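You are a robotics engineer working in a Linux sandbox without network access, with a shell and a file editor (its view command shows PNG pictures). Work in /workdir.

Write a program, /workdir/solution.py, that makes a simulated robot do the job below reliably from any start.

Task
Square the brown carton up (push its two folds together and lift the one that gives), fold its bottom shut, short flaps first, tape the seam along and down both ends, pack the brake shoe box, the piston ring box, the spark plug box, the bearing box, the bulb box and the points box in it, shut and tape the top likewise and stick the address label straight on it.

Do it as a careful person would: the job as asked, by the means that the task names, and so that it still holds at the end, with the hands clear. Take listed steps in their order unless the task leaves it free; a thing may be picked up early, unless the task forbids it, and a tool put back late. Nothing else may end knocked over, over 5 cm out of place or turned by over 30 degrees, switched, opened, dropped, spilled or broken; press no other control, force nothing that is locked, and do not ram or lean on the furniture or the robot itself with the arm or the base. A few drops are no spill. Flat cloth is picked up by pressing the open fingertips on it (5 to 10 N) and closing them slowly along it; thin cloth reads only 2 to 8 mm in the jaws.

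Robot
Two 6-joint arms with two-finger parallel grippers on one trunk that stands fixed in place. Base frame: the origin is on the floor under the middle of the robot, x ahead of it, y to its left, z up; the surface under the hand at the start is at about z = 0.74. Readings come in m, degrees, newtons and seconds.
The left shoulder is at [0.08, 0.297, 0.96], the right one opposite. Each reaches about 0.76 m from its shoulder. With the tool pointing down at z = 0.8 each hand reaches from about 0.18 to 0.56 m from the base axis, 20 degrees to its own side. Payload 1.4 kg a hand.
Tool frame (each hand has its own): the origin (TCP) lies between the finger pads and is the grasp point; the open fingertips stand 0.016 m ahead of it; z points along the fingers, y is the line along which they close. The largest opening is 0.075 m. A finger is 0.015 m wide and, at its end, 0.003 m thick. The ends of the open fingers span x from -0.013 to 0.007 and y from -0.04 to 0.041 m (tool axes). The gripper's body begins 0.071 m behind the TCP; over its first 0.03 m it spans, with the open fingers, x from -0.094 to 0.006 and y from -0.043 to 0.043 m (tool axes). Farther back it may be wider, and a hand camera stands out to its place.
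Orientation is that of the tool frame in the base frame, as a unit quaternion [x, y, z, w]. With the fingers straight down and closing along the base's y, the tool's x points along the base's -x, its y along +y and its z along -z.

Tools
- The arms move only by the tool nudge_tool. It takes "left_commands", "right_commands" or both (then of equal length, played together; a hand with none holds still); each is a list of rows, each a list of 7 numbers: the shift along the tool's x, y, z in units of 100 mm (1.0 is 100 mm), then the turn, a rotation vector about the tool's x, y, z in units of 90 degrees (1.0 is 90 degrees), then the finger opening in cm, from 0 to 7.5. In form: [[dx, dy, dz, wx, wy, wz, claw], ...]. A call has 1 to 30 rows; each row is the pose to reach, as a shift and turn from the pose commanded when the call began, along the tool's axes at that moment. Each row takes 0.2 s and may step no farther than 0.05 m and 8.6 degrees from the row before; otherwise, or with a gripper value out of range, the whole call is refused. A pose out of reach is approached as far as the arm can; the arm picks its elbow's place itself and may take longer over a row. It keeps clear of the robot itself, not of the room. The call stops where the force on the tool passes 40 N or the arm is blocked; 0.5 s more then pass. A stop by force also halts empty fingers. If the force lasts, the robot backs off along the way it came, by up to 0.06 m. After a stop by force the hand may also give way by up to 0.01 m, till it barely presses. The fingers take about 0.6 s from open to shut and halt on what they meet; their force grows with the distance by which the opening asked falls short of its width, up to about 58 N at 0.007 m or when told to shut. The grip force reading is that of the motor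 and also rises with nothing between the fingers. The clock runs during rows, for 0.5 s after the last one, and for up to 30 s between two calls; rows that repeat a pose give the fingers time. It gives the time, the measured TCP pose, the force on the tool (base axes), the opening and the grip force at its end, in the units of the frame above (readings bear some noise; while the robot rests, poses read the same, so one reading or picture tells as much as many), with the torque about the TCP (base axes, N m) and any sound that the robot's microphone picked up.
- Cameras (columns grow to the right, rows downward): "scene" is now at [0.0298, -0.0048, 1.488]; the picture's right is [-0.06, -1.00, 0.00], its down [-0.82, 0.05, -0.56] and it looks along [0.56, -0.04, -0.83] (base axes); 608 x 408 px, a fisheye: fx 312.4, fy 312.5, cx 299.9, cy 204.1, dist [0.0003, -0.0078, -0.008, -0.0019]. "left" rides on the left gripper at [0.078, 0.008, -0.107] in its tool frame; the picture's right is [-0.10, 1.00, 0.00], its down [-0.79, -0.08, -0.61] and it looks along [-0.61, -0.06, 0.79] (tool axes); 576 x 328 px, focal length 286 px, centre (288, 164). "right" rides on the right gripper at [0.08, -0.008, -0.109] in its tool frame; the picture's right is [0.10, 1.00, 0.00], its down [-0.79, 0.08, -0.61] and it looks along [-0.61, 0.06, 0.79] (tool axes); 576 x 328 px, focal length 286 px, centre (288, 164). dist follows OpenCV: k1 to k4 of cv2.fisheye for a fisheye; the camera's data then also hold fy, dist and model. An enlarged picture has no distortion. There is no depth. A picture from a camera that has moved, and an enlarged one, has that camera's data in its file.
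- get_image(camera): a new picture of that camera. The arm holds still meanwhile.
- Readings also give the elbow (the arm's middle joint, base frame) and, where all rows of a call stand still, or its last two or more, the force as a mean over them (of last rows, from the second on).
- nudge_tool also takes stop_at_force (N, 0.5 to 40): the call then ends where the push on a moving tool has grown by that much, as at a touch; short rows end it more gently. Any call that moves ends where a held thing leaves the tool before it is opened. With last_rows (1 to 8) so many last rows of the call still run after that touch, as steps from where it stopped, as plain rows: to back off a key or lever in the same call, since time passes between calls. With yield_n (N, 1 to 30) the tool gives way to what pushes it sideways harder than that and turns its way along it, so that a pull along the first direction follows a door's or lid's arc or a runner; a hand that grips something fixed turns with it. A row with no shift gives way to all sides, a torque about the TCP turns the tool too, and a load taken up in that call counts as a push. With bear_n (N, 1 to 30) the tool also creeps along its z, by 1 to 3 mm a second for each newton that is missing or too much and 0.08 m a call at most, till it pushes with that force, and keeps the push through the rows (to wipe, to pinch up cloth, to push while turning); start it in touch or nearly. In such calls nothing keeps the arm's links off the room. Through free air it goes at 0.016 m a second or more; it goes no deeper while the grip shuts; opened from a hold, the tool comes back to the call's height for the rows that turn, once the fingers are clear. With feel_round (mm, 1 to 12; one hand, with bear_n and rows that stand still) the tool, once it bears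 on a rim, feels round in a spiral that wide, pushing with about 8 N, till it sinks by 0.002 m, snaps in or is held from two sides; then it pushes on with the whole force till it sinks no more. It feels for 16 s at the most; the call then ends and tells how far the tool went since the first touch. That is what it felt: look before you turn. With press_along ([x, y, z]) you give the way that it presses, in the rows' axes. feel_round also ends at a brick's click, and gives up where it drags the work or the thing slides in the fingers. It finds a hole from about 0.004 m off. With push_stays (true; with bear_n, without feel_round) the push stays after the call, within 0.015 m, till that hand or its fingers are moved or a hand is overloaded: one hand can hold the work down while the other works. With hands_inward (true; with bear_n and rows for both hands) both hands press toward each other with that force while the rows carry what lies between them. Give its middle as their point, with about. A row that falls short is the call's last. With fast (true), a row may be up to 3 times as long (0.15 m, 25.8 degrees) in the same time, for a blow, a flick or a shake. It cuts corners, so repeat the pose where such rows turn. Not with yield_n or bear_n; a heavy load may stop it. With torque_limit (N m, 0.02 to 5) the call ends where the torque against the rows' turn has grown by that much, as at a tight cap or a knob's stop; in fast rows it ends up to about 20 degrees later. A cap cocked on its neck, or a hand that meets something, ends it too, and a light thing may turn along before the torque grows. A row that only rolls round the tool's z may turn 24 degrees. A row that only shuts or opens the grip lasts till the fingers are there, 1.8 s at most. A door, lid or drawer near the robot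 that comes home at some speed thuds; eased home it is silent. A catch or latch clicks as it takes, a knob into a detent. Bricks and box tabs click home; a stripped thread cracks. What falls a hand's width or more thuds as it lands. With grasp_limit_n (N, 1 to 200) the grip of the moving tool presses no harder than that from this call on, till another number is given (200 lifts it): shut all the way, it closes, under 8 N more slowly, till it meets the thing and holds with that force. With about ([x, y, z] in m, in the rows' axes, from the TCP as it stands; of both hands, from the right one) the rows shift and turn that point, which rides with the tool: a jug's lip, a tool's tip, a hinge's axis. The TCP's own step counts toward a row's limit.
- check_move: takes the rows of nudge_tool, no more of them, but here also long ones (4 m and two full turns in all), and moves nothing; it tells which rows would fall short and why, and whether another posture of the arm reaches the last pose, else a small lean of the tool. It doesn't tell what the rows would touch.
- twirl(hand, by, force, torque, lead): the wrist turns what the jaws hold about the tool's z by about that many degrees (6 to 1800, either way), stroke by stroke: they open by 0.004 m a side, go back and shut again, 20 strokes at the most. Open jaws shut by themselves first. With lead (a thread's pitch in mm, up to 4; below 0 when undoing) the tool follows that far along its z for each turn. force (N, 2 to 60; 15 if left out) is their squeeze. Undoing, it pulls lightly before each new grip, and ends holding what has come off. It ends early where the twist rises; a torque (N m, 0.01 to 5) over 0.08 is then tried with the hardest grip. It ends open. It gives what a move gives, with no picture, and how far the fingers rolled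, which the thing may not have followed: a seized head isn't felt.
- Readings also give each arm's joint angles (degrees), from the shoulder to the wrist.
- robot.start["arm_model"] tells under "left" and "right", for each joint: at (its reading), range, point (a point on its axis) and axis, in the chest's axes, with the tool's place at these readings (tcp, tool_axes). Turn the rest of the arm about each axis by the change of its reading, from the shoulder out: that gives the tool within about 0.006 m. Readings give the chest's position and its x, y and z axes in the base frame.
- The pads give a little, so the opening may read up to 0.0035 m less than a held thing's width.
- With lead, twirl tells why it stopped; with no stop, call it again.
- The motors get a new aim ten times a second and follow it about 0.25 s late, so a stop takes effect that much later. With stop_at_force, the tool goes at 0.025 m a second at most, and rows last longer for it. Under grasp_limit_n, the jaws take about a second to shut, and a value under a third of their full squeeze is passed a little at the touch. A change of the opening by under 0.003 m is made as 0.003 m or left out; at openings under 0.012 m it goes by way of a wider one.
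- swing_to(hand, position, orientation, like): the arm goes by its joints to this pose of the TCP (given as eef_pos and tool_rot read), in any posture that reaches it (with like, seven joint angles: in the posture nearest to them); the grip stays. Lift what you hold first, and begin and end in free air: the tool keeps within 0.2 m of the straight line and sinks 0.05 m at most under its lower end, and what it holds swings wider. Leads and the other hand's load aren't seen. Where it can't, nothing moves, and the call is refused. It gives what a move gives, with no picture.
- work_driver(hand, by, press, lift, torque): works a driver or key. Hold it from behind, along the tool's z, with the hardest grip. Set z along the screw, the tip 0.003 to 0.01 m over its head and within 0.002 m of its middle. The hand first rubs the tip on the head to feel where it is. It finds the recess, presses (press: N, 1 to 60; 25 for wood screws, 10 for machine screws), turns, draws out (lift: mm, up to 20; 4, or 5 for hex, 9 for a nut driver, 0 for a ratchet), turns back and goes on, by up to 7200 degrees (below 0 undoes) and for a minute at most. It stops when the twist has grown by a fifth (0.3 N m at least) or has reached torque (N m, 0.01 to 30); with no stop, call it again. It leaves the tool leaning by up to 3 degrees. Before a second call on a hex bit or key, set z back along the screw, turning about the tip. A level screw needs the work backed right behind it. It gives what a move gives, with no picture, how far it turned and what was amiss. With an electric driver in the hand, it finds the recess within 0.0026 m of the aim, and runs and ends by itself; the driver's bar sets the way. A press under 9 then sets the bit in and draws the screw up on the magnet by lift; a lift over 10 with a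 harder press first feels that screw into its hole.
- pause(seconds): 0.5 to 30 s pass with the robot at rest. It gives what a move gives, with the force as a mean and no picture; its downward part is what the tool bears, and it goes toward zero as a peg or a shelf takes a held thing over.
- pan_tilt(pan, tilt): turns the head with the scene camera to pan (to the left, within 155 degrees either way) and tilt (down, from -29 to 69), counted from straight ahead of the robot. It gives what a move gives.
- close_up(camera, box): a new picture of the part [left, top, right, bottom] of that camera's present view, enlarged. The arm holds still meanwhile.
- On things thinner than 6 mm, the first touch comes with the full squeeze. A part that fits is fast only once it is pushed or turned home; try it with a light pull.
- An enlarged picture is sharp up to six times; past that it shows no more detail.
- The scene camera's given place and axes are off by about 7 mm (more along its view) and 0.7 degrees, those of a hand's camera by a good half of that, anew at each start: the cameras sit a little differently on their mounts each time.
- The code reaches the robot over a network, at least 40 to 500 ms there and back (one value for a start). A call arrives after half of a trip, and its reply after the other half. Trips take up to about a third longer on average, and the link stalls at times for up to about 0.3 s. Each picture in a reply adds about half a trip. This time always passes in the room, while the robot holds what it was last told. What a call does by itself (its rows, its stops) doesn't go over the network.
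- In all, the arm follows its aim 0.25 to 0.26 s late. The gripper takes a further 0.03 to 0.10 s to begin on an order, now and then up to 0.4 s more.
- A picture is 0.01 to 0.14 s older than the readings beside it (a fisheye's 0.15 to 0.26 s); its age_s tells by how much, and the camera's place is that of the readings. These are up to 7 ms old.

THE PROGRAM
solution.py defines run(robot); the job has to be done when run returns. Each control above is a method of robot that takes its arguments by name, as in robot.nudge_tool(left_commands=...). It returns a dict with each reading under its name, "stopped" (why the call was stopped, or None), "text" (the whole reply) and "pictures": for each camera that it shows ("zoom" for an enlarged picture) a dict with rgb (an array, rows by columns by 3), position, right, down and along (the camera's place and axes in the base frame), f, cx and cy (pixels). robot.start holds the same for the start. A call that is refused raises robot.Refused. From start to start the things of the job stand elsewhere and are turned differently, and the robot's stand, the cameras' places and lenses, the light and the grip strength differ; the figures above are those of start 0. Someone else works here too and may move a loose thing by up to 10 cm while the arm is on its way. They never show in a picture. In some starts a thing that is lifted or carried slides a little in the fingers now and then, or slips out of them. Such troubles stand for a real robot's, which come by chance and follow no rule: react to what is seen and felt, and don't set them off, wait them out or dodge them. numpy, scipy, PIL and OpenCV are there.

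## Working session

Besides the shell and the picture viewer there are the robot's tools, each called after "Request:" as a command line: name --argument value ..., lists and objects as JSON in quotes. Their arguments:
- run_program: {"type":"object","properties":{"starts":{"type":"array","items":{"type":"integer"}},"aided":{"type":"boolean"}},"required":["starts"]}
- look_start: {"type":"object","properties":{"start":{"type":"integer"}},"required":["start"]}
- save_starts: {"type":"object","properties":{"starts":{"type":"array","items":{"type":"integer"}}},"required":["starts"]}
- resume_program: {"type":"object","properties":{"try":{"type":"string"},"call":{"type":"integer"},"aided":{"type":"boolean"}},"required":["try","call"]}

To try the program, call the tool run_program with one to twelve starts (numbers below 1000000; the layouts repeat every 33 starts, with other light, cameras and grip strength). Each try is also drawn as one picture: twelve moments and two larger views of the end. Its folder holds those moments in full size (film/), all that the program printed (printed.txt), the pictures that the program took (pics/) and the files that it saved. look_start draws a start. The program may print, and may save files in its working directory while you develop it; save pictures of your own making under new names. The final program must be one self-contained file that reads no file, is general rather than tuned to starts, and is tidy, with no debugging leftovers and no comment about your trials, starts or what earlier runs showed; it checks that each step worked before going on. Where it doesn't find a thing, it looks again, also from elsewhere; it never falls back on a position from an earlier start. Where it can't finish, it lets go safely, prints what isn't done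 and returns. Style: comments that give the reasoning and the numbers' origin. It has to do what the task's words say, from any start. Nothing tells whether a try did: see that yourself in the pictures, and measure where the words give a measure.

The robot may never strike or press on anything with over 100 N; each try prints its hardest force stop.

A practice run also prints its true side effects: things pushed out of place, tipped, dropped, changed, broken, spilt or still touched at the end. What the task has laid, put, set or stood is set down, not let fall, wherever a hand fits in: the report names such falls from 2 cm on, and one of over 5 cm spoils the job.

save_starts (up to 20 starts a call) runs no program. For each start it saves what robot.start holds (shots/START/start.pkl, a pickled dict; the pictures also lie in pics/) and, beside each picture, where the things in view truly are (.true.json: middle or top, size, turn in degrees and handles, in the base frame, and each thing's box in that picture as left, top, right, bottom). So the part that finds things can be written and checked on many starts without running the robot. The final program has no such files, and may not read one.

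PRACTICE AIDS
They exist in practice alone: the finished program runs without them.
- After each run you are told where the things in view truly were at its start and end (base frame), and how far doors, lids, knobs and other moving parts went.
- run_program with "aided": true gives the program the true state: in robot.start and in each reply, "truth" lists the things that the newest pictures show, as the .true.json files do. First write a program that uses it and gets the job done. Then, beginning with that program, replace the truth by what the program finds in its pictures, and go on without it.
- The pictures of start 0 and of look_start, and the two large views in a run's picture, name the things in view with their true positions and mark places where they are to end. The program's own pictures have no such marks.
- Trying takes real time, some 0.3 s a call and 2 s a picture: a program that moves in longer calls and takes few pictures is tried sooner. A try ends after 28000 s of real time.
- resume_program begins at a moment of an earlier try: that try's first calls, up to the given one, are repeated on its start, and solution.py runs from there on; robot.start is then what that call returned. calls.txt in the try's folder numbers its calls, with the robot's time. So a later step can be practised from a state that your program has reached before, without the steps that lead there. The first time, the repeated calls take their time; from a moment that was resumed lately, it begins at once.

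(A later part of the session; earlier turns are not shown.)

```bash
cd /workdir; cat src/a_base.py src/b_arm.py
```

```text
"""Set up a flat carton, tape its bottom, pack six boxes, tape its top and label it.

The head camera finds every thing by fitting a model of it to an enlarged picture. Every step is
looked at afterwards and done again if it did not take. The arms are soft, so a force is applied
by aiming past the contact by what the joints give under that force.
Units: metres, degrees, newtons. Positions are in the base frame unless a comment says otherwise.
"""
from contextlib import suppress
from dataclasses import dataclass, field, replace
from functools import lru_cache
from itertools import product

import cv2
import numpy as np
from scipy.ndimage import binary_closing, binary_fill_holes
from scipy.optimize import least_squares
from scipy.spatial.distance import cdist
from scipy.spatial.transform import Rotation

# --------------------------------------------------------------------------------------- geometry

X, Y, Z = np.eye(3)
FLAT = np.array([1.0, 1.0, 0.0])  # multiplying by this drops the height
DOWN = np.diag([-1.0, 1.0, -1.0])  # tool pointing down, jaws closing along y, camera at the back
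TABLE = 0.74


class Trouble(Exception):
    """A step went wrong in a way that calls for a new look and another attempt."""


def vec(*parts):
    return np.array(parts, float)


def norm(v):
    return np.linalg.norm(v, axis=-1)


def unit(v):
    return v / np.linalg.norm(v, axis=-1, keepdims=True)


def lerp(a, b, t):
    return np.asarray(a, float) * (1 - t) + np.asarray(b, float) * t


def cos(deg):
    return np.cos(np.radians(deg))


def sin(deg):
    return np.sin(np.radians(deg))


def heading(deg):
    return vec(cos(deg), sin(deg), 0)


def bearing(v):
    return np.degrees(np.arctan2(v[..., 1], v[..., 0]))


def wrap(deg, period=360):
    return (deg + period / 2) % period - period / 2


def rot(axis, deg):
    """Rotation matrix about an axis; an array of angles gives a stack of them."""
    x, y, z = unit(axis)
    k = np.array([[0, -z, y], [z, 0, -x], [-y, x, 0]])
    a = np.radians(np.asarray(deg, float))[..., None, None]
    return np.eye(3) + np.sin(a) * k + (1 - np.cos(a)) * (k @ k)


def turn_between(a, b):
    """Rotation vector in degrees, in the axes of a, that turns a into b."""
    return Rotation.from_matrix(a.T @ b).as_rotvec(degrees=True)


def turned(rotvec):
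    return Rotation.from_rotvec(rotvec, degrees=True).as_matrix()


def frame(z, y):
    """Axes with the given z, and y as near to the given one as it can be."""
    z = unit(z)
    x = unit(np.cross(y, z))
    return np.column_stack([x, np.cross(z, x), z])


def tilted(towards, tilt, roll):
    """Tool axes: tilted from straight down towards a bearing, then rolled about the fingers."""
    return rot(Z, towards) @ rot(Y, -tilt) @ DOWN @ rot(Z, roll)


@dataclass
class Block:
    """A cuboid. Spheres, here and below, are arrays whose last axis is x, y, z, radius."""

    centre: np.ndarray
    axes: np.ndarray
    half: np.ndarray

    def gap(self, spheres):
        d = np.abs((spheres[..., :3] - self.centre) @ self.axes) - self.half
        return norm(np.maximum(d, 0)) + np.minimum(d.max(-1), 0) - spheres[..., 3]

    def corners(self):
        return self.centre + grid(*[(-1, 1)] * 3).T * self.half @ self.axes.T

    def blocks(self):
        return [self]

    def parts(self):
        return [self.corners()]

    def points(self, counts=(5, 3, 2)):
        """A lattice of points that fills it, as spheres without a radius."""
        lattice = grid(*(np.linspace(-1, 1, n) for n in counts)).T
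        return np.c_[self.centre + lattice * self.half @ self.axes.T, np.zeros(len(lattice))]


def placed(spheres, origin, axes):
    """Spheres given in a frame, in the frame around it."""
    return np.c_[origin + spheres[:, :3] @ axes.T, spheres[:, 3]]


def grid(*values):
    """All combinations of the given values: one array for each argument."""
    return np.array(list(product(*values)), float).T


# ------------------------------------------------------------------------------------------- arms

# Joint ranges and link lengths are those of robot.start["arm_model"], less 2 degrees at each stop.
# The elbow (third joint) is straight at 13.8 degrees; bent to 24, it costs only 2 mm of reach.
JOINT_LOW = vec(-146, -86, 24, -86, 4, -116)
JOINT_HIGH = vec(171, 116, 173, 86, 176, 116)
UPPER_ARM, FOREARM, FOREARM_KINK, WRIST_LINK = 0.264, 0.25224, 13.761, 0.074
TIP_AHEAD = 0.016  # the fingertips stand this far ahead of the TCP
TIP_TO_WRIST = vec(-0.044, 0, -0.1823)  # in tool axes
STIFFNESS = vec(80, 80, 80, 10, 10, 10)  # N m per radian: how the joints give under a steady push
WIDE = 0.075  # largest opening
TOOL_DOWN = vec(0, 25, 105, 50, 90, 0)  # a posture in the middle of the work
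STAND = Block(np.zeros(3), np.eye(3), vec(0.182, 0.45, 0.862))  # check_move keeps the hands out


def slack(q):
    """Degrees left to the nearest joint stop; negative if a posture can't be taken."""
    return np.minimum(q - JOINT_LOW, JOINT_HIGH - q).min(-1)


@lru_cache
def hand_spheres(opening, camera_side):
    """The gripper in tool axes about the fingertips: wedge fingers, body, wrist, camera stalk."""
    spheres = []
    for z, back, thick in ((0, -0.006, 0.003), (-0.012, -0.015, 0.004), (-0.024, -0.025, 0.006),
                           (-0.036, -0.035, 0.01), (-0.049, -0.048, 0.014), (-0.061, -0.07, 0.019),
                           (-0.072, -0.094, 0.023)):
        spheres += [(x, side * (opening / 2 + thick), z, 0)
                    for x in np.linspace(back, 0.006, 3) for side in (-1, 1)]
    for x, side in product((-0.094, -0.044, 0.006), (-1, 0, 1)):
        spheres += [(x, side * max(0.043, opening / 2 + 0.026), -0.082, 0),
                    (x, side * 0.043, -0.111, 0)]
    spheres += [(-0.044, 0, z, 0.03) for z in (-0.096, -0.126, -0.151)]
    spheres += [(0.086, 0.008 * camera_side, -0.138, 0.0135),
                (0.05, 0, -0.14, 0.007), (0.02, 0, -0.14, 0.007)]
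    return np.array(spheres)


@dataclass
class Goal:
    """Where the fingertips are wanted, the opening (None keeps it), and the force to exert."""

    tip: np.ndarray
    axes: np.ndarray
    jaws: float = None
    push: np.ndarray = field(default_factory=lambda: np.zeros(3))

    def moved(self, by, **changes):
        return replace(self, tip=self.tip + by, **changes)


@dataclass
class Load:
    """What a hand holds, in tool axes about the fingertips."""

    name: str
    thing: object
    source: object = None  # the thing as it lay before, in the base frame
    width: float = 0.0  # between the jaws
    weight: float = 0.0
    contact: np.ndarray = field(default_factory=lambda: np.zeros(3))  # where a push acts


class Arm:
    """Kinematics and state of one arm. Poses are those of the point between the fingertips."""

    def __init__(self, name):
        self.name = name
        self.side = 1 if name == "left" else -1
        self.base = vec(0.06, 0.3 * self.side, 0.96)
        self.flange = np.array([[1, 0, 0], [0, 0, -self.side], [0, self.side, 0]], float)
        self.trim = np.zeros(3)  # added to every aim, against friction and sag
        self.offsets, self.shift = np.zeros(6), np.zeros(3)  # true minus read: joints, base
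        self.load = None
        self.tip = self.axes = self.joints = self.opening = None  # readings
        self.aim = self.sent = None  # the goal last asked for, and the pose sent for it

    def calibrate(self, offsets, shift):
        """Take joint offsets into account. The readings are nearly right with the tool pointing
        down, so the base is shifted to make up for the offsets there, and then by shift more."""
        self.offsets, self.shift = offsets, np.zeros(3)
        self.shift = shift + self.chain(TOOL_DOWN, raw=True)[0] - self.chain(TOOL_DOWN)[0]

    def read(self, reply):
        axes = Rotation.from_quat(reply[self.name + "_tool_rot"]).as_matrix()
        tip = reply[self.name + "_eef_pos"] + axes[:, 2] * TIP_AHEAD
        self.joints = self.inverse(tip + self.shift, axes) + self.offsets
        self.tip, self.axes = self.chain(self.joints)[:2]
        self.opening = reply[self.name + "_opening"]

    def resync(self):
        """After a stop of either arm the robot takes the measured pose for the commanded one."""
        jaws = self.aim.jaws if self.aim else self.opening
        self.aim = Goal(self.tip, self.axes, jaws)
        self.sent = Goal(*self.chain(self.joints, raw=True)[:2], jaws)
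        self.trim = np.zeros(3)

    def with_jaws(self, goal):
        return replace(goal, jaws=self.aim.jaws) if goal.jaws is None else goal

    def chain(self, q, raw=False):
        """For joint readings (one set or a stack): tip, tool axes, joint points and joint axes.
        With raw, as the robot itself reckons them."""
        base = self.base if raw else self.base + self.shift
        q = np.moveaxis(q if raw else q + self.offsets, -1, 0)
        swivel = rot(Z, -self.side * q[0])
        up, across = swivel[..., 2], swivel[..., 1]
        upper, fore, link = (swivel @ rot(Y, a) for a in
                             (q[1], q[1] + q[2] - FOREARM_KINK, q[1] + q[2] + q[3]))
        shoulder = base + 0.02 * swivel[..., 0]
        elbow = shoulder + UPPER_ARM * upper[..., 2]
        cuff = elbow + FOREARM * fore[..., 2]
        wrist = cuff + WRIST_LINK * link[..., 2]
        axes = link @ rot(X, -self.side * q[4]) @ self.flange @ rot(Z, -self.side * q[5])
        points = [base + 0 * wrist, shoulder, elbow, cuff, wrist, wrist]
        hinges = [-self.side * up, across, across, across, -self.side * link[..., 0],
                  -self.side * axes[..., 2]]
        return wrist - axes @ TIP_TO_WRIST, axes, np.stack(points, -2), np.stack(hinges, -2)

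    def inverse(self, tip, axes):
        """Joint readings for a pose or a stack. Out of reach, the elbow comes out below its range."""
        reach = tip + axes @ TIP_TO_WRIST - self.base - self.shift
        swivel = bearing(reach)
        local = rot(Z, -swivel) @ axes
        pitch = np.degrees(np.arctan2(local[..., 0, 2], local[..., 2, 2]))
        out = norm(reach[..., :2]) - 0.02 - WRIST_LINK * sin(pitch)
        up = reach[..., 2] - WRIST_LINK * cos(pitch)
        bend = (out**2 + up**2 - UPPER_ARM**2 - FOREARM**2) / (2 * UPPER_ARM * FOREARM)
        elbow = np.degrees(np.arccos(np.clip(bend, -1, 1)))
        lift = np.degrees(np.arctan2(out, up)
                          - np.arctan2(FOREARM * sin(elbow), UPPER_ARM + FOREARM * cos(elbow)))
        elbow = elbow + FOREARM_KINK - 170 * np.maximum(0, bend - 1)
        wrist = np.degrees(np.arccos(np.clip(-self.side * local[..., 1, 2], -1, 1)))
        roll = bearing((rot(Y, -pitch) @ local)[..., 0, :])
        return np.stack([-self.side * swivel, lift, elbow, wrap(pitch - lift - elbow), wrist,
                         self.side * roll], -1) - self.offsets

    def solve(self, tip, axes):
        """Joint angles within range. If need be the tool leans, so that the tip stays on target."""
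        q = self.inverse(tip, axes)
        start = np.clip(q, JOINT_LOW, JOINT_HIGH)
        if np.array_equal(q, start):
            return q

        def miss(joints):
            there, held, _, _ = self.chain(joints)
            return np.r_[(there - tip) * 1e4, turn_between(axes, held)]  # 1 mm counts as 10 degrees

        return least_squares(miss, start, bounds=(JOINT_LOW - 1e-6, JOINT_HIGH + 1e-6), xtol=1e-4).x

    def command(self, goal):
        """The pose to send, so that the soft joints end up at the goal and exert its push."""
        q = self.solve(goal.tip + self.trim, goal.axes)
        tip, axes, points, hinges = self.chain(q)
        forces = [(tip, goal.push)]
        if self.load:
            forces = [(tip + axes @ self.load.contact, goal.push),
                      (tip + axes @ self.load.thing.centre, Z * self.load.weight)]
        torque = sum((hinges * np.cross(at - points, force)).sum(1) for at, force in forces)
        q = np.clip(q + np.degrees(torque / STIFFNESS), JOINT_LOW, JOINT_HIGH)
        return Goal(*self.chain(q, raw=True)[:2], goal.jaws)

    def spheres(self, q, opening=None):
        """The hand, its load and then, as the last 13, the links, for one or more postures."""
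        tip, axes, points, hinges = self.chain(q)
        hand = hand_spheres(self.aim.jaws if opening is None else opening, self.side)
        if self.load:
            hand = np.vstack([hand, self.load.thing.points()])
        _, shoulder, elbow, cuff, wrist, _ = np.moveaxis(points, -2, 0)
        links = [wrist, wrist + hinges[..., 4, :] * self.side * 0.05, cuff]
        links += [lerp(a, b, t) for a, b in ((cuff, elbow), (elbow, shoulder))
                  for t in (0.2, 0.4, 0.6, 0.8, 1)]
        centres = np.concatenate([tip[..., None, :] + hand[:, :3] @ np.swapaxes(axes, -1, -2),
                                  np.stack(links, -2)], -2)
        radii = np.r_[hand[:, 3], 0.035, 0.035, [0.046] * 6, [0.05] * 5]
        return np.concatenate([centres, centres[..., :1] * 0 + radii[:, None]], -1)

    def contact(self, pose=None):
        """The working point (the fingertips, or that of a held tool) in a pose or as read."""
        pose = pose or self
        return pose.tip + pose.axes @ self.load.contact if self.load else pose.tip

    def holding(self, place):
        """The goal that brings what is held to a place."""
        axes = place.axes @ self.load.thing.axes.T
        return Goal(place.centre - axes @ self.load.thing.centre, axes, 0)

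    def holds(self):
        """The pads give, so the opening reads up to 3.5 mm less than the width."""
        return -0.007 < self.opening - self.load.width < 0.004

    def correct(self, along=np.eye(3), gain=0.7):
        """Trim away the present position error along those directions in which nothing touches."""
        error = self.contact(self.aim) - self.contact()
        for direction in along:
            self.trim = self.trim + gain * direction * np.clip(error @ direction, -0.012, 0.012)
        self.trim = np.clip(self.trim, -0.02, 0.02)
        return max(abs(error @ direction) for direction in along)


class Rig:
    """Both arms: straight moves in contact, and planned moves through free air."""

    def __init__(self, robot):
        self.robot = robot
        self.left, self.right = self.arms = Arm("left"), Arm("right")
        self.heard = []
        self.adrift = False
        self.random = np.random.default_rng(0)
        self.read(robot.start)
        for arm in self.arms:
            arm.resync()

    def read(self, reply):
        if "left_eef_pos" in reply:
            for arm in self.arms:
                arm.read(reply)
        for line in reply["text"].splitlines():
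            if line.startswith("heard:"):
                self.heard += line[6:].replace(",", " ").split()
        return reply

    def pause(self, seconds):
        self.read(self.robot.pause(seconds=seconds))

    def anchor(self, arm):
        """Rows are relative, and a stop leaves their origin some mm in doubt. This move is not."""
        pose = arm.sent
        self.read(self.robot.swing_to(
            hand=arm.name, position=(pose.tip - TIP_AHEAD * pose.axes[:, 2]).tolist(),
            orientation=Rotation.from_matrix(pose.axes).as_quat().tolist()))

    def send(self, poses, **options):
        """Play lists of poses {arm: [Goal]} together, split into the rows and calls allowed."""
        rows = {arm: [arm.sent] for arm in poses}
        for k in range(len(next(iter(poses.values())))):
            legs = {arm: (rows[arm][-1], poses[arm][k]) for arm in poses}
            count = max(steps(*leg, 0.035, 7.5) for leg in legs.values())
            for arm, leg in legs.items():
                rows[arm] += [blend(*leg, (i + 1) / count) for i in range(count)]
        for first in range(1, len(next(iter(rows.values()))), 30):
            commands = {arm.name + "_commands": [row(arm.sent, p) for p in path[first:first + 30]]
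                        for arm, path in rows.items()}
            reply = self.read(self.robot.nudge_tool(**commands, **options))
            for arm, path in rows.items():
                arm.sent = path[first:first + 30][-1]
            if reply["stopped"] or "out of reach" in reply["text"]:
                for arm in self.arms:
                    arm.resync()
                self.adrift = True
                raise Trouble(reply["stopped"] or "a pose was out of reach")

    def move(self, paths, step=0.02, turn=6, hold=0, **options):
        """Straight lines through {arm: goal or list of goals}; step and turn are per 0.2 s row."""
        paths = {arm: path if isinstance(path, list) else [path] for arm, path in paths.items()}
        poses = {arm: [] for arm in paths}
        for goals in zip(*paths.values()):
            goals = [arm.with_jaws(goal) for arm, goal in zip(paths, goals)]
            count = max(steps(arm.aim, goal, step, turn) for arm, goal in zip(paths, goals))
            for arm, goal in zip(paths, goals):
                poses[arm] += [arm.command(blend(arm.aim, goal, (i + 1) / count))
                               for i in range(count)]
                arm.aim = goal
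        self.send({arm: path + path[-1:] * hold for arm, path in poses.items()}, **options)

    def settle(self, *arms, within=0.0015):
        """Trim the arms onto their aims; they have to be in free air."""
        for _ in range(4):
            if max(arm.correct() for arm in arms) < within:
                break
            self.move({arm: arm.aim for arm in arms}, hold=1)

    def grip(self, arm, opening, force=200):
        self.move({arm: replace(arm.aim, jaws=opening)}, hold=4, grasp_limit_n=force)

    def other(self, arm):
        return self.right if arm is self.left else self.left

    def clearance(self, arm, q, things, opening=None):
        return self.gaps(arm, q, things, opening).min(0)

    def gaps(self, arm, q, things, opening):
        """The arm's distances to the table, each of the things, its stand and the other arm."""
        body = arm.spheres(q, opening)
        hand = body[..., :-13, :]
        gaps = [body[..., 2] - body[..., 3] - TABLE] + [thing.gap(body) for thing in things]
        gaps.append(STAND.gap(hand[..., :len(hand_spheres(0, arm.side)), :]))
        gaps.append(norm(hand[..., :2]) - hand[..., 3] - 0.09)  # the head's mast
        gaps.append(norm(hand[..., :2] - arm.base[:2]) - hand[..., 3] - 0.075)  # own shoulder
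        gaps.append(apart(body, self.other(arm).spheres(self.other(arm).joints)[::2]))
        return np.array([gap.min(-1) for gap in gaps])

    def route(self, arm, start, end, things, opening):
        """Postures from start to end that keep 2 cm off everything, or less near the two ends."""
        ends = np.array([start, end])
        tips, gaps = arm.chain(ends)[0], self.gaps(arm, ends, things, opening)

        def free(a, b):
            q = np.linspace(a, b, int(abs(b - a).max() / 2.5) + 2)
            needed = (gaps[:, None] - 0.003 + 0.2 * cdist(arm.chain(q)[0], tips)).min(-1)
            return (self.gaps(arm, q, things, opening) >= np.minimum(needed, 0.02)).all()

        if free(start, end):
            return [start, end]
        # Grow a random tree from either end, each node kept as the path that leads to it.
        trees = [[[start]], [[end]]]
        for k in range(2000):
            own, other = trees[k % 2], trees[1 - k % 2]
            path = own[self.random.integers(len(own))]
            q = np.clip(path[-1] + self.random.normal(0, 1, 6) * vec(9, 9, 9, 12, 12, 15),
                        JOINT_LOW, JOINT_HIGH)
            if not free(path[-1], q):
                continue
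            own.append(path + [q])
            nearest = min(other, key=lambda p: norm(p[-1] - q))
            if free(q, nearest[-1]):
                path = (own[-1] + nearest[::-1])[::-1 if k % 2 else 1]
                short, i = [start], 0
                while i < len(path) - 1:
                    i = next(j for j in range(len(path) - 1, i, -1)
                             if j == i + 1 or free(path[i], path[j]))
                    short.append(path[i])
                return short
        raise Trouble(f"no free way for the {arm.name} arm")

    def way(self, arm, goal, things):
        """One posture a row on the way to a goal, no part of the hand faster than 0.14 m/s."""
        start, end = arm.solve(arm.aim.tip, arm.aim.axes), arm.solve(goal.tip, goal.axes)
        route = self.route(arm, start, end, things, max(goal.jaws, arm.aim.jaws))
        postures = []
        for a, b in zip(route, route[1:]):
            swept = norm(np.diff(arm.spheres(np.linspace(a, b, 5))[..., :3], axis=0)).sum(0).max()
            count = int(max(swept / 0.028, abs(b - a).max() / 7)) + 1
            postures += list(np.linspace(a, b, count + 1)[1:])
        return postures

    def travel(self, goals, things):
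        """Go to {arm: goal} through free air; both at once unless they would come near each other."""
        goals = {arm: arm.with_jaws(goal) for arm, goal in goals.items()}
        ways = {arm: self.way(arm, goal, things) for arm, goal in goals.items()}
        count = max(map(len, ways.values())) + 1
        ways = {arm: way + way[-1:] * (count - len(way)) for arm, way in ways.items()}
        if len(ways) == 2:
            bodies = zip(*(arm.spheres(np.array(way)) for arm, way in ways.items()))
            if min(apart(a, b).min() for a, b in bodies) < 0.02:
                for arm, goal in goals.items():
                    self.travel({arm: goal}, things)
                return
        for arm, goal in goals.items():
            arm.aim, arm.trim = goal, np.zeros(3)
        self.send({arm: [arm.command(Goal(*arm.chain(q)[:2], arm.aim.jaws)) for q in way]
                   for arm, way in ways.items()})


def apart(spheres, others):
    """Distances between two arms, less 0.012 for the parts that the spheres leave out."""
    distances = cdist(spheres[..., :3].reshape(-1, 3), others[:, :3]) - others[:, 3]
    return distances.min(1).reshape(spheres.shape[:-1]) - spheres[..., 3] - 0.012


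def steps(a, b, step, turn):
    """How many rows it takes from one goal to the next; a force builds up by 3 N a row."""
    return int(max(norm(b.tip - a.tip) / step, norm(turn_between(a.axes, b.axes)) / turn,
                   norm(b.push - a.push) / 3) - 1e-6) + 1


def blend(a, b, t):
    return Goal(lerp(a.tip, b.tip, t), a.axes @ turned(turn_between(a.axes, b.axes) * t), b.jaws,
                lerp(a.push, b.push, t))


def row(origin, pose):
    """A pose as a row of nudge_tool: the TCP's shift in 0.1 m, the turn in 90 degrees, cm."""
    shift = pose.tip - origin.tip - (pose.axes[:, 2] - origin.axes[:, 2]) * TIP_AHEAD
    return [*(shift @ origin.axes * 10).tolist(),
            *(turn_between(origin.axes, pose.axes) / 90).tolist(),
            float(np.clip(pose.jaws, 0, WIDE) * 100)]
```

```bash
cd /workdir; cat src/f_bench.py src/i_tape.py src/k_run.py
```

```text
# ------------------------------------------------------------------------------------------ bench

# High and to the sides, where the arms hide nothing on the table.
REST = {"left": vec(-15, 0, 80, 45, 90, 0), "right": vec(0, 0, 80, 45, 90, 0)}
# Whatever lies about on the table unnoticed stays below this layer.
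CLUTTER = Block(vec(0.6, 0, TABLE), np.eye(3), vec(0.42, 1, 0.035))


class Bench:
    """The robot at the table, and what it knows of the things on it."""

    def __init__(self, robot):
        self.rig = Rig(robot)
        self.left, self.right = self.arms = self.rig.arms
        self.eyes = Eyes(self.rig)
        self.fixtures = [wall_at(-0.385)]  # until the wall is seen: just beyond the right shoulder
        self.items = {}  # the gun and the boxes by name, while they lie on the table
        self.carton = self.label = self.feeder = None
        self.spot = self.gun_home = None

    def loose(self, *without):
        return [thing for thing in (self.carton, self.feeder, *self.items.values())
                if thing and not any(thing is other for other in without)]

    def things(self, *without):
        return self.fixtures + [block for thing in self.loose(*without) for block in thing.blocks()]

    def boxes(self):
        return [name for name in BOXES if name in self.items]

    def go(self, goals):
        self.rig.travel(goals, self.things() + [CLUTTER])

    def rest(self, *arms):
        self.go({arm: Goal(*arm.chain(REST[arm.name])[:2]) for arm in arms or self.arms})

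    def ease(self, arm, tips, axes, things, opening):
        """How easy poses are to take: 1 with 8 degrees left in each joint and 6 mm of room."""
        q = arm.inverse(tips, axes)
        ease = slack(q) / 8
        if (ok := ease > 0).any():
            ease[ok] = np.minimum(ease[ok], self.rig.clearance(arm, q[ok], things, opening) / 0.006)
        return ease

    def ease_from_above(self, arm, tips, axes, things, opening):
        return np.minimum(*(self.ease(arm, tips + up * Z, axes, things, opening) for up in (0, 0.06)))

    def see_carton(self, *guesses):
        others = [part for thing in self.items.values() for part in thing.parts()]
        self.carton = self.eyes.seek("the carton", self.eyes.carton, guesses or [self.carton], others)
        return self.carton

    def glance(self, name):
        """The gun or a box near where it was, or None."""
        if name == GUN:
            return self.eyes.gun(self.items[GUN].origin)
        return name in self.items and self.eyes.box(name, self.items[name], self.carton)

    def see(self, name):
        def find():
            return self.glance(name) or name != GUN and self.eyes.boxes([name], self.carton).get(name)

        self.items[name] = self.eyes.seek("the " + name, find)
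        return self.items[name]

    def approach(self, goals):
        """Bring the hands next to the carton, and make sure that it is still there."""
        before = self.carton
        self.go(goals)
        self.rig.settle(*goals)
        if shifted(before, self.see_carton()):
            raise Trouble("the carton has moved")
        self.carton = before  # the view without the arms in it was the better one

    def descend(self, arm, name, goal):
        """Bring a hand down to the gun or a box, having made sure that it is still there."""
        rig, before = self.rig, self.items[name]
        period = 360 if name == GUN else 90
        self.go({arm: goal.moved(0.07 * Z)})
        seen = self.glance(name)
        if not seen or shifted(before, seen, 0.009, 10, period):  # or else the hand hides it
            self.rest(arm)
            if shifted(before, self.see(name), 0.004, 5, period):
                raise Trouble(f"the {name} has moved")
            self.go({arm: goal.moved(0.07 * Z)})
        rig.move({arm: goal.moved(0.035 * Z)}, step=0.015)
        rig.settle(arm)
        rig.move({arm: goal}, step=0.008, hold=1)
        arm.correct()
        rig.move({arm: goal}, hold=1)

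    def lift(self, arm, load, force):
        """Shut the jaws on a thing and lift it."""
        jaws = arm.aim.jaws
        self.rig.grip(arm, 0, force)
        arm.load = load
        if not arm.holds():
            self.let_go(arm, jaws)
            raise Trouble(f"the {load.name} is not in the hand")
        del self.items[load.name]
        self.rig.move({arm: arm.aim.moved(0.075 * Z)}, step=0.012)
        self.check_hold(arm)

    def lost(self, arm):
        """Whether the gun or box has left the hand. The search for it starts where it lay."""
        if arm.load and arm.load.source and not arm.holds():
            self.items[arm.load.name], arm.load = arm.load.source, None
            return True
        return False

    def check_hold(self, arm):
        name = arm.load.name
        if self.lost(arm):
            raise Trouble(f"the {name} has slipped out of the hand")

    def let_go(self, arm, opening):
        self.rig.grip(arm, opening)
        arm.load = None

    def put_down(self, arm, place):
        rig, load, goal = self.rig, arm.load, arm.holding(place)
        self.go({arm: goal.moved(0.07 * Z)})
        self.check_hold(arm)
        rig.move({arm: goal.moved(0.025 * Z)}, step=0.015)
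        rig.settle(arm)
        rig.move({arm: goal.moved(0.002 * Z)}, step=0.006, hold=1)
        arm.load = replace(load, weight=0)  # the hand sinks until the table bears the thing
        rig.move({arm: goal.moved(-0.002 * Z)}, hold=1)
        self.let_go(arm, min(WIDE, load.width + 0.026))
        self.items[load.name] = place
        rig.move({arm: arm.aim.moved(0.08 * Z)})

    def back_off(self):
        """Stop pushing, draw the hands away, put back what they hold, and go to rest."""
        for arm in self.arms:
            arm.trim = np.zeros(3)
        self.rig.move({arm: Goal(arm.tip, arm.axes) for arm in self.arms}, hold=2)
        for arm in self.arms:
            self.lost(arm)
        for arm, _ in product(self.arms, range(6)):
            if self.rig.clearance(arm, arm.joints, self.things()) < 0.015:
                away = 0.02 * (Z - arm.axes[:, 2])
                self.rig.move({arm: arm.aim.moved(away)}, step=0.01)
        for arm in sorted(self.arms, key=lambda arm: bool(arm.load)):
            if arm.load and arm.load.source:
                self.put_down(arm, arm.load.source)
            self.rest(arm)
            if self.rig.adrift:
                self.rig.anchor(arm)
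        self.rig.adrift = False

    def attempt(self, action, *args, tries=4):
        """Do action(bench, *args); after trouble, back off and begin it anew."""
        troubled = False
        for left in reversed(range(tries)):
            try:
                if troubled:
                    self.back_off()
                return action(self, *args)
            except (Trouble, self.rig.robot.Refused) as trouble:
                if not left:
                    raise Trouble(trouble) from trouble
                print(f"{trouble}; trying again")
                troubled = True


def survey(bench):
    """Find everything. Where to look first follows from the table's near edge and its right end."""
    eyes = bench.eyes
    eyes.seek("the carton", eyes.balance)
    eyes.seek("the instruction card", eyes.room)
    corner = vec(eyes.edge, eyes.wall, 0)
    bench.see_carton(bench.carton or Tube(corner + vec(0.15, 0.58, 0), 0, 0))
    bench.label = eyes.seek("the label", eyes.label, corner + vec(0.33, 0.1, 0), LABEL_HEIGHT, 0.5)
    bench.feeder = feeder_of(bench.label)
    bench.items = eyes.boxes(BOXES, bench.carton)
    bench.items[GUN] = eyes.seek("the tape gun", eyes.gun, corner + vec(0.22, 0.22, Gun.HEIGHT))
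    for name in BOXES.keys() - bench.items.keys():
        bench.see(name)
    bench.fixtures = [wall_at(eyes.wall), eyes.card, *eyes.clutter(bench.loose())]
    # Both arms work best at x = 0.41 straight ahead; the carton has to stay on the table as it
    # is turned there, and clear of the gun.
    bench.spot = vec(np.clip(0.41, eyes.edge + 0.105, eyes.edge + 0.19),
                     max(0.03, beside_gun(bench) + 0.16), 0)


def beside_gun(bench):
    return max(block.corners()[:, 1].max() for block in bench.items[GUN].blocks())


def touch_table(bench, arm, axes):
    """Set the shut fingertips on a free part of the table; False if there is none in reach."""
    tips = grid(np.arange(bench.eyes.edge + 0.03, 0.66, 0.02), np.arange(-0.42, 0.43, 0.02),
                [TABLE + 0.04]).T
    # Judged 4 cm higher, things and all, so that the table itself does not count. Until now the
    # hand's place is in doubt by 1.5 cm.
    things = [Block(thing.centre + 0.04 * Z, thing.axes, thing.half + 0.008) for thing in bench.things()]
    ease = np.minimum(bench.ease(arm, tips, axes, things, 0) / 4,
                      slack(arm.inverse(tips - 0.06 * Z, axes)) / 15)
    best = np.argmax(np.minimum(ease, 1) - 0.5 * norm(tips[:, :2] - (0.42, 0.1 * arm.side)))
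    if ease[best] < 0.7:
        return False
    bench.go({arm: Goal(tips[best] + 0.02 * Z, axes, 0)})
    # Aimed 18 mm below the table, the fingers touch it for certain, with about 3 N.
    bench.rig.move({arm: Goal(tips[best] - 0.02 * Z, axes)}, step=0.012)
    bench.rig.move({arm: Goal(tips[best] - 0.058 * Z, axes)}, step=0.005, hold=2)
    return True


def calibrate(bench):
    """Bring the head camera and both arms into agreement with each other and with the table.

    Each hand shows its fingertips to the camera in several postures, and touches the table in
    some. Least squares then gives the camera's mounting error and each arm's joint offsets.
    """
    rig, eyes = bench.rig, bench.eyes
    sights, touches = [], []

    def show(arm):
        if seen := eyes.fingertip(arm):
            sights.append((arm, arm.joints, *seen))

    for arm in bench.arms:
        side = arm.side
        for towards, tilt, roll in ((-20, 10, 0), (-90, 48, -60), (-10, 36, 0)):
            if touch_table(bench, arm, tilted(towards * side, tilt, roll * side)):
                touches.append((arm, arm.joints))
                show(arm)
                rig.move({arm: arm.aim.moved(0.08 * Z)})
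        for along, height, tilt, roll in ((0.1, 0.84, 50, -130), (-0.04, 0.86, 55, -40),
                                          (0.06, 0.98, 55, -100)):
            # On the line from the camera to the carton, the fingers stand out against it.
            behind = bench.carton.at(-0.03, along * side - 0.075, TABLE)
            tip = lerp(behind, eyes.head["position"],
                       (height - TABLE) / (eyes.head["position"][2] - TABLE))
            bench.go({arm: Goal(tip, tilted(-80 * side, tilt, roll * side), 0)})
            show(arm)
        bench.rest(arm)

    def misfit(x):
        """In standard deviations: 1 mm for a measurement, and for the unknowns what the robot's
        description leads one to expect. Only the first wrist joint is off by whole degrees."""
        eyes.mount = x[:6] * vec(0.005, 0.005, 0.007, 0.45, 0.45, 0.45)
        for arm, p in zip(bench.arms, x[6:].reshape(2, 8)):
            arm.calibrate(np.r_[p[:5] * vec(0.4, 0.4, 0.4, 3, 1), 0], p[5:] * 0.002)
        errors = []
        for arm, q, view, pixel in sights:
            view.remount(eyes.mount)
            tip = arm.chain(q)[0]
            errors += list((view.project(tip) - pixel) / view.scale(tip))
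        for arm, q in touches:
            tip, axes, _, _ = arm.chain(q)
            errors.append(tip[2] + (FINGERS @ axes[2]).min() - TABLE)
        return np.r_[np.array(errors) / 0.001, x]

    if min(sum(sight[0] is arm for sight in sights) for arm in bench.arms) < 3:
        raise Trouble("the fingertips were not seen often enough")
    misfit(least_squares(misfit, np.zeros(22), loss="soft_l1", f_scale=2).x)


def get_ready(bench):
    bench.rest()
    survey(bench)
    calibrate(bench)
    survey(bench)


# ------------------------------------------------------------------------------------------- tape

GUN_TILTS, TAPING_TILT = np.arange(0, 41, 5), 15  # of the fingers on the handle


def gun_grasps(gun, reverse, tilts):
    """Fingertip points and tool axes on the handle, from above.

    The gun lies pointing away from the robot, and can only be taken with the hand's body towards
    the roller. To tape, the wrist needs the reverse grasp; so the gun is parked crosswise, where
    both are in reach, and taken anew. With the body over the roll, the hand has to keep back.
    """
    axes = rot(Y, -np.asarray(tilts, float)) @ DOWN @ rot(Z, 180 * reverse)
    along = [-0.046 if reverse else np.interp(tilt, (0, 25), (-0.066, -0.048)) for tilt in tilts]
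    return gun.origin + grid(along, [-0.016], [-0.021]).T @ gun.axes.T, gun.axes @ axes


def gun_ease(bench, gun, reverse, things):
    tilts = [TAPING_TILT] if reverse else GUN_TILTS
    return bench.ease_from_above(bench.right, *gun_grasps(gun, reverse, tilts), things, 0.06)


def parking_room(bench, gun, things):
    """How far a lying gun keeps from the things, the turning carton and the table's edge."""
    spheres = gun.points()
    return min(min(thing.gap(spheres).min() for thing in things),
               (norm(spheres[:, :2] - bench.spot[:2]) - spheres[:, 3]).min() - 0.14,
               gun.centre[0] - bench.eyes.edge - 0.04)


def parking_place(bench):
    """A place for the gun, out of the carton's way, where both grasps are in reach."""
    things = bench.things(bench.items[GUN], bench.carton)
    here, options = gun_ease(bench, bench.items[GUN], False, things), []
    for x, y, yaw in grid(np.arange(bench.eyes.edge + 0.02, bench.eyes.edge + 0.22, 0.015),
                          np.arange(-0.4, -0.12, 0.015), range(-110, -39, 5)).T:
        gun = Gun(vec(x, y, Gun.HEIGHT), rot(Z, yaw))
        if (room := parking_room(bench, gun, things)) > 0:
            ease = min(np.minimum(here, gun_ease(bench, gun, False, things)).max(),
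                       gun_ease(bench, gun, True, things)[0])
            options.append((min(ease, 1.3) + min(room / 0.03, 1.3) + min(ease, room / 0.02, 1), gun))
    if not options:
        raise Trouble("there is no room to park the tape gun")
    return max(options, key=lambda option: option[0])[1]


def take_gun(bench, reverse, tilt):
    arm, gun = bench.right, bench.items[GUN]
    (tip,), (axes,) = gun_grasps(gun, reverse, [tilt])
    bench.descend(arm, GUN, Goal(tip, axes, 0.06))
    gripped = (gun.at(Gun.GRIP) - arm.tip) @ axes * (1, 0, 1)  # the jaws centre the handle
    held = Gun(gripped - axes.T @ gun.axes @ Gun.GRIP, axes.T @ gun.axes)
    bench.lift(arm, Load(GUN, held, gun, Gun.HANDLE, Gun.WEIGHT, held.at(Gun.ROLLER)), 200)


def move_gun(bench, place):
    """Carry the gun to a place, with the hand's body over the roll."""
    gun = bench.items[GUN]
    ease = np.minimum(*(gun_ease(bench, at, False, bench.things(gun)) for at in (gun, place)))
    take_gun(bench, False, GUN_TILTS[np.argmax(np.minimum(ease, 1) - 0.005 * abs(GUN_TILTS - 20))])
    bench.gun_home = bench.gun_home or gun
    bench.put_down(bench.right, place)
    bench.rest()
    if shifted(place, bench.see(GUN), 0.025, 12, 360):
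        raise Trouble("the tape gun is not where it was put")


def lay_tape(bench):
    """Run the tape up the far end wall, along the seam and down the near one, and cut it."""
    rig, left, right = bench.rig, bench.left, bench.right
    carton = bench.see_carton()
    across, ahead = carton.axes[:, 0], carton.axes[:, 1]
    reach = Gun.ROLLER_RADIUS + CARD / 2  # from the fold lines to the roller's axle

    def gun_goal(along, above, lean):
        """The gun stands on its roller, with the handle leaning forwards."""
        axes = carton.axes @ rot(X, -lean) @ np.column_stack([-Z, -Y, -X])
        return right.holding(Gun(carton.at(0, along, above) - axes @ Gun.ROLLER, axes))

    def roll(along, above, lean, forward=0, down=0, step=0.006, hold=0):
        """Move the roller, pushing so; gives where along and how far above the top it has got."""
        free = [across] + [ahead] * (not forward) + [Z] * (not down)
        right.trim = sum(direction * (direction @ right.trim) for direction in free)
        goal = replace(gun_goal(along, above, lean), push=forward * ahead - down * Z)
        rig.move({right: goal}, step=step, turn=3, hold=hold)
        right.correct(free, gain=0.5)
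        return ((right.contact() - carton.at(0, 0, 0)) @ carton.axes)[1:]

    def straddle(along, above, jaws, force=0):
        return Goal(carton.at(0, along, 0.003 + above), carton.axes @ tilted(-90, 42, 0), jaws,
                    -force * Z)

    def steady(out, above, force=0):
        axes = rot(Z, carton.yaw - SEAM_YAW) @ tilted(-85, 49, -118)
        return Goal(carton.at(0.052 + out, 0.03, 0.003 + above), axes, 0, -force * Z)

    bench.go({right: gun_goal(-LONG - 0.07, -0.03, 0)})
    rig.settle(right)
    bench.check_hold(right)
    # In this posture the wrist is some degrees off its reading, which is 2 cm at the roller.
    gripped = right.load
    held = bench.eyes.seek("the tape gun", bench.eyes.held_gun, right, gripped.thing)
    right.load = replace(gripped, thing=held, contact=held.at(Gun.ROLLER))
    # The open left hand straddles the seam and presses both long flaps shut.
    bench.approach({left: straddle(0.06, 0.08, WIDE)})
    rig.move({left: [straddle(0.06, 0.05, WIDE), straddle(0.06, 0, WIDE, 10)]}, step=0.008, hold=2)
    rig.move({left: straddle(0.06, 0, 0.035, 13)}, hold=5)
    carton = bench.carton = replace(carton, flaps=np.full(4, 90.0))

    rig.heard.clear()
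    roll(-LONG - 0.035, -0.05, 0, step=0.015, hold=1)
    roll(-LONG - reach - 0.004, -0.05, 0)
    wall = roll(-LONG - reach, -0.05, 0, forward=5, hold=3)[0]
    along, above = roll(wall, -0.015, 0, forward=4)
    for height in np.arange(-0.011, 0.035, 0.004):  # up in small steps until the wall gives out
        if along < wall + 0.005:
            along, above = roll(wall, height, 0, forward=3)
    for _ in range(3):  # pressed down before its axle is over the top, it would catch
        if along < wall + reach:
            above += 0.002
            along = roll(max(along, wall + reach), above, 0, forward=1.5)[0]
    along = roll(along, above, 0, forward=1, down=2.5)[0]
    for along in (max(along, wall + 0.025), -0.07, -0.035, 0):
        top = roll(along, above, np.interp(along, (-0.1, 0), (0, 5)), down=4)[1]
    # The tape now holds the flaps; the left hand moves aside and holds the carton instead.
    rig.move({left: [straddle(0.06, 0, 0.035), straddle(0.11, 0.04, 0.035)]}, step=0.012)
    rig.move({left: straddle(0.11, 0.04, 0).moved(0.08 * across)})
    bench.go({left: steady(0.02, 0.04)})
    rig.move({left: [steady(0, 0), steady(0, 0, 16)]}, step=0.008)
    # The handle leans ever farther forwards, so that the roller can reach down the near wall.
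    for along in np.arange(0.015, 0.091, 0.015):
        top = above = roll(along, top, 5 + 450 * along, down=4.5)[1]
    # The tape parts if the roller skips more than 2 cm, so it feels its way over the corner.
    for aim in np.arange(0.096, 0.15, 0.005):
        if above > top - 0.01:
            along, above = roll(aim, top, 48, down=3)
    for _ in range(3):  # until its axle is below the edge; or else it would roll up again
        if above > top - 0.018:
            above = roll(along, top - 0.022, 48, hold=1)[1]
    wall = roll(along, min(above, top - 0.022), 48, forward=-4.5, hold=1)[0]
    for depth in (0.036, 0.048, 0.06):  # any deeper, and the gun's frame lifts the roller off
        roll(wall, top - depth, 48, forward=-5, step=0.004)
    whole = "snap" not in rig.heard
    # Drawn away from the wall by 0.1, the tape is cut.
    for away in np.arange(0.004, 0.13, 0.02):
        roll(wall + away, -0.06 + 0.3 * away, 48 - 300 * away)
    rig.move({left: [steady(0, 0.005), steady(0.06, 0.05)]}, step=0.012)
    roll(LONG + 0.1, 0.06, 10, step=0.02)
    right.load = gripped
    bench.rest(left)
    # The tape rips off the roll audibly, about once in 0.025; the whole strip is 0.33 long.
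    if not whole or rig.heard.count("rip") < 9:
        raise Trouble("the tape has not been laid in one piece")


def tape(bench):
    slide(bench, replace(bench.carton, centre=bench.spot, yaw=SEAM_YAW))
    gun = bench.see(GUN)
    if not bench.gun_home or gun_ease(bench, gun, True, bench.things(gun))[0] < 0.3:
        move_gun(bench, parking_place(bench))
    take_gun(bench, True, TAPING_TILT)
    lay_tape(bench)
    bench.put_down(bench.right, bench.right.load.source)
    bench.rest()
    if bench.see_carton().flaps[::2].min() < 70:
        raise Trouble("the tape does not hold the flaps")
    bench.carton = replace(bench.carton, flaps=np.full(4, 90.0), taped=True)


def return_gun(bench):
    if shifted(bench.gun_home, bench.see(GUN), 0.025, 12, 360):
        move_gun(bench, bench.gun_home)


# -------------------------------------------------------------------------------------------- job

STEPS = (
    ("looking over the table", get_ready),
    ("making room", make_room),
    ("squaring the carton", square),
    ("standing it on its top", stand_on_top),
    ("folding the short bottom flaps", fold_short_flaps),
    ("folding the long bottom flaps", fold_long_flaps),
    ("taping the bottom", tape),
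    ("laying the carton down", lay_down),
    ("standing it upright", stand_upright),
    ("packing the boxes", pack),
    ("folding the short top flaps", fold_short_flaps),
    ("folding the long top flaps", fold_long_flaps),
    ("taping the top", tape),
    ("sticking on the label", stick_label),
    ("putting the tape gun back", return_gun),
)


def run(robot):
    bench = Bench(robot)
    for number, (_, step) in enumerate(STEPS):
        try:
            bench.attempt(step)
        except Trouble as trouble:
            print(f"Stopped: {trouble}. Not done:", ", ".join(what for what, _ in STEPS[number:]))
            with suppress(Trouble, robot.Refused):
                bench.back_off()
            return
    print("Done.")
```

```bash
cd /workdir/dev; cat mk.py; cat l; ls ../runs | tail -12
```

```text
"""mk.py [last] [run first]: build solution.py with the wrapper; 'final' builds it plain"""
import os,sys,glob,pickle,zlib,base64
src=''.join(open(f).read() for f in sorted(glob.glob('/workdir/src/[a-w]_*.py'))); a=sys.argv[1:]
if a[:1]!=['final']:
    last=int(a[0]) if a else 99; first=0; st=None
    if len(a)>1:
        first=int(a[2]); ck=pickle.load(open(f'/workdir/runs/{a[1]}/ck{first:02d}.pkl','rb')); st=base64.b64encode(zlib.compress(pickle.dumps(ck))).decode(); print('resume at call',ck[0])
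    if os.environ.get('X'): src+=open(os.environ['X']).read()
    src+=f'\nTRACE={os.environ.get("TRACE","").split()}\nFIRST,LAST,TRIES,STATE={first},{last},{os.environ.get("TR",0)},{st!r}\n'+open('/workdir/dev/wrap.py').read()
open('/workdir/solution.py','w').write(src); compile(src,'s','exec')
#!/bin/bash
# l RUN [FROMCALL [TOCALL]]: compact log
d=$(ls -d /workdir/runs/$1*|head -1); awk -v a=${2:-0} -v b=${3:-99999} '$1>=a && $1<=b' $d/log.txt | sed 's/(the readings are from.*//; s/ rw=.*//; s/ [flrb]bf=[0-9]*//g; s/ o0\.[0-9]//g; s/  */ /g; s/\[ /[/g; s/ \]/]/g' | if [ -z "$T" ]; then sed 's/| T.*//'; else cat; fi | cut -c1-${W:-170}
084_start40
084_start43
084_start45
084_start50
084_start56
085_start38
086_start35
086_start37
086_start38
086_start40
086_start43
086_start45
```

```bash
cd /workdir; for s in 35 38 40 45; do echo "== $s"; grep -n "=====\|PRINT" runs/086_start$s/log.txt | cut -c1-150 | awk 'NR>0' | sed -n '1,200p' | grep -v "not to be seen" | cut -c1-110 | tail -32; done
```

```text
== 35
185:326  386.2 ===== 2 squaring the carton real 559
217:359  469.9 ===== 3 standing it on its top real 659
237:380  503.7 ===== 4 folding the short bottom flaps real 711
252:395  551.8 PRINT stopped in row 23 (right hand): the force on the tool passed its limit at 40 N (the readi
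260:406  571.7 ===== 4 folding the short bottom flaps real 795
284:434  642.1 ===== 5 folding the long bottom flaps real 881
321:478  739.1 ===== 6 taping the bottom real 994
403:562  912.1 PRINT the tape has not been laid in one piece; trying again
411:572  936.2 ===== 6 taping the bottom real 1305
484:641 1068.8 PRINT the tape has not been laid in one piece; trying again
492:651 1093.7 ===== 6 taping the bottom real 1579
567:722 1240.0 ===== 7 laying the carton down real 1848
597:754 1314.8 ===== 8 standing it upright real 1939
611:768 1342.3 ===== 9 packing the boxes real 1973
709:865 1527.5 PRINT stopped in row 7 (left hand): the held thing left the tool; the commanded pose is now the
792:973 1685.6 PRINT the piston ring box can't be got at; trying again
809:1011 1712.3 PRINT the piston ring box can't be got at; trying again
811:1014 1723.5 ===== 9 packing the boxes real 2461
819:1021 1723.5 PRINT the piston ring box can't be got at; trying again
828:1031 1732.7 PRINT the piston ring box can't be got at; trying again
837:1041 1741.6 PRINT the piston ring box can't be got at; trying again
846:1051 1750.6 PRINT the piston ring box can't be got at; trying again
848:1054 1759.5 ===== 9 packing the boxes real 2526
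856:1061 1759.5 PRINT the piston ring box can't be got at; trying again
865:1071 1768.5 PRINT the piston ring box can't be got at; trying again
874:1081 1777.5 PRINT the piston ring box can't be got at; trying again
883:1091 1786.4 PRINT the piston ring box can't be got at; trying again
885:1094 1795.3 ===== 9 packing the boxes real 2587
893:1101 1795.3 PRINT the piston ring box can't be got at; trying again
902:1111 1804.3 PRINT the piston ring box can't be got at; trying again
911:1121 1813.3 PRINT the piston ring box can't be got at; trying again
920:1131 1822.4 PRINT Stopped: the piston ring box can't be got at. Not done: packing the boxes, folding the s
== 38
1:  0    0.0 ===== 0 looking over the table real 0
51: 77  127.8 ===== 1 making room real 173
84:106  191.8 PRINT the piston ring box is not in the hand; trying again
101:122  224.3 PRINT the piston ring box is not in the hand; trying again
118:138  256.8 PRINT the piston ring box is not in the hand; trying again
132:151  285.9 PRINT the piston ring box is not in the hand; trying again
135:155  295.4 ===== 1 making room real 347
158:177  338.6 ===== 2 squaring the carton real 395
188:208  415.7 ===== 3 standing it on its top real 501
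204:224  444.5 ===== 4 folding the short bottom flaps real 538
215:236  474.2 ===== 5 folding the long bottom flaps real 574
267:299  627.4 ===== 6 taping the bottom real 748
367:392  808.5 PRINT the tape has not been laid in one piece; trying again
376:403  833.1 ===== 6 taping the bottom real 1115
461:478  966.5 PRINT the tape has not been laid in one piece; trying again
469:488  990.4 ===== 6 taping the bottom real 1408
559:574 1151.1 PRINT the tape has not been laid in one piece; trying again
567:585 1177.0 ===== 6 taping the bottom real 1730
665:678 1356.4 ===== 7 laying the carton down real 2046
695:710 1436.4 ===== 8 standing it upright real 2141
710:725 1464.7 ===== 9 packing the boxes real 2175
856:879 1768.0 ===== 10 folding the short top flaps real 2544
882:912 1858.9 ===== 11 folding the long top flaps real 2657
917:955 1962.9 ===== 12 taping the top real 2788
1017:1047 2146.2 PRINT the tape has not been laid in one piece; trying again
1025:1058 2172.0 ===== 12 taping the top real 3211
1111:1134 2308.9 PRINT the tape has not been laid in one piece; trying again
1119:1145 2335.7 ===== 12 taping the top real 3568
1198:1215 2467.4 PRINT the tape has not been laid in one piece; trying again
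1206:1226 2492.6 ===== 12 taping the top real 3902
1294:1308 2654.2 PRINT Stopped: the tape has not been laid in one piece. Not done: taping the top, sticking on
== 40
1:  0    0.0 ===== 0 looking over the table real 0
43: 65   85.8 ===== 1 making room real 132
96:116  176.6 PRINT the points box is not in the hand; trying again
118:139  219.2 ===== 2 squaring the carton real 281
149:171  292.9 ===== 3 standing it on its top real 374
164:186  319.3 ===== 4 folding the short bottom flaps real 410
197:223  403.3 ===== 5 folding the long bottom flaps real 512
229:261  484.9 ===== 6 taping the bottom real 613
330:357  651.8 PRINT the tape has not been laid in one piece; trying again
339:369  679.8 ===== 6 taping the bottom real 918
354:384  714.1 PRINT stopped in row 29 (right hand): the held thing left the tool; the commanded pose is now t
356:389  721.8 ===== 6 taping the bottom real 966
363:396  751.5 PRINT the tape gun has moved; trying again
365:399  755.0 ===== 6 taping the bottom real 1015
386:420  811.6 PRINT Stopped: the tape gun is not in the hand. Not done: taping the bottom, laying the carton 
== 45
1:  0    0.0 ===== 0 looking over the table real 0
51: 75  137.1 ===== 1 making room real 182
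151:186  365.3 ===== 2 squaring the carton real 444
179:215  445.9 ===== 3 standing it on its top real 544
195:231  478.4 ===== 4 folding the short bottom flaps real 583
248:293  649.1 ===== 5 folding the long bottom flaps real 762
285:336  756.4 ===== 6 taping the bottom real 885
386:429  955.5 PRINT the tape has not been laid in one piece; trying again
394:439  982.2 ===== 6 taping the bottom real 1250
488:527 1166.9 ===== 7 laying the carton down real 1554
522:564 1273.9 ===== 8 standing it upright real 1679
537:579 1306.1 ===== 9 packing the boxes real 1716
588:664 1438.9 PRINT the spark plug box has moved; trying again
717:838 1758.4 ===== 10 folding the short top flaps real 2269
736:859 1814.0 ===== 11 folding the long top flaps real 2340
766:893 1900.1 PRINT a long flap has not given way; trying again
768:896 1905.7 ===== 11 folding the long top flaps real 2461
806:939 2016.4 ===== 12 taping the top real 2605
902:1025 2202.8 PRINT the tape has not been laid in one piece; trying again
911:1037 2233.2 ===== 12 taping the top real 2997
992:1108 2380.1 PRINT the tape has not been laid in one piece; trying again
1000:1119 2409.7 ===== 12 taping the top real 3350
1096:1209 2614.2 ===== 13 sticking on the label real 3734
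1114:1226 2659.0 PRINT stopped in row 18 (right hand): the held thing left the tool; the commanded pose is now
1116:1231 2668.7 ===== 13 sticking on the label real 3802
1133:1257 2724.1 ===== 13 sticking on the label real 3872
1143:1272 2740.5 ===== 13 sticking on the label real 3894
```

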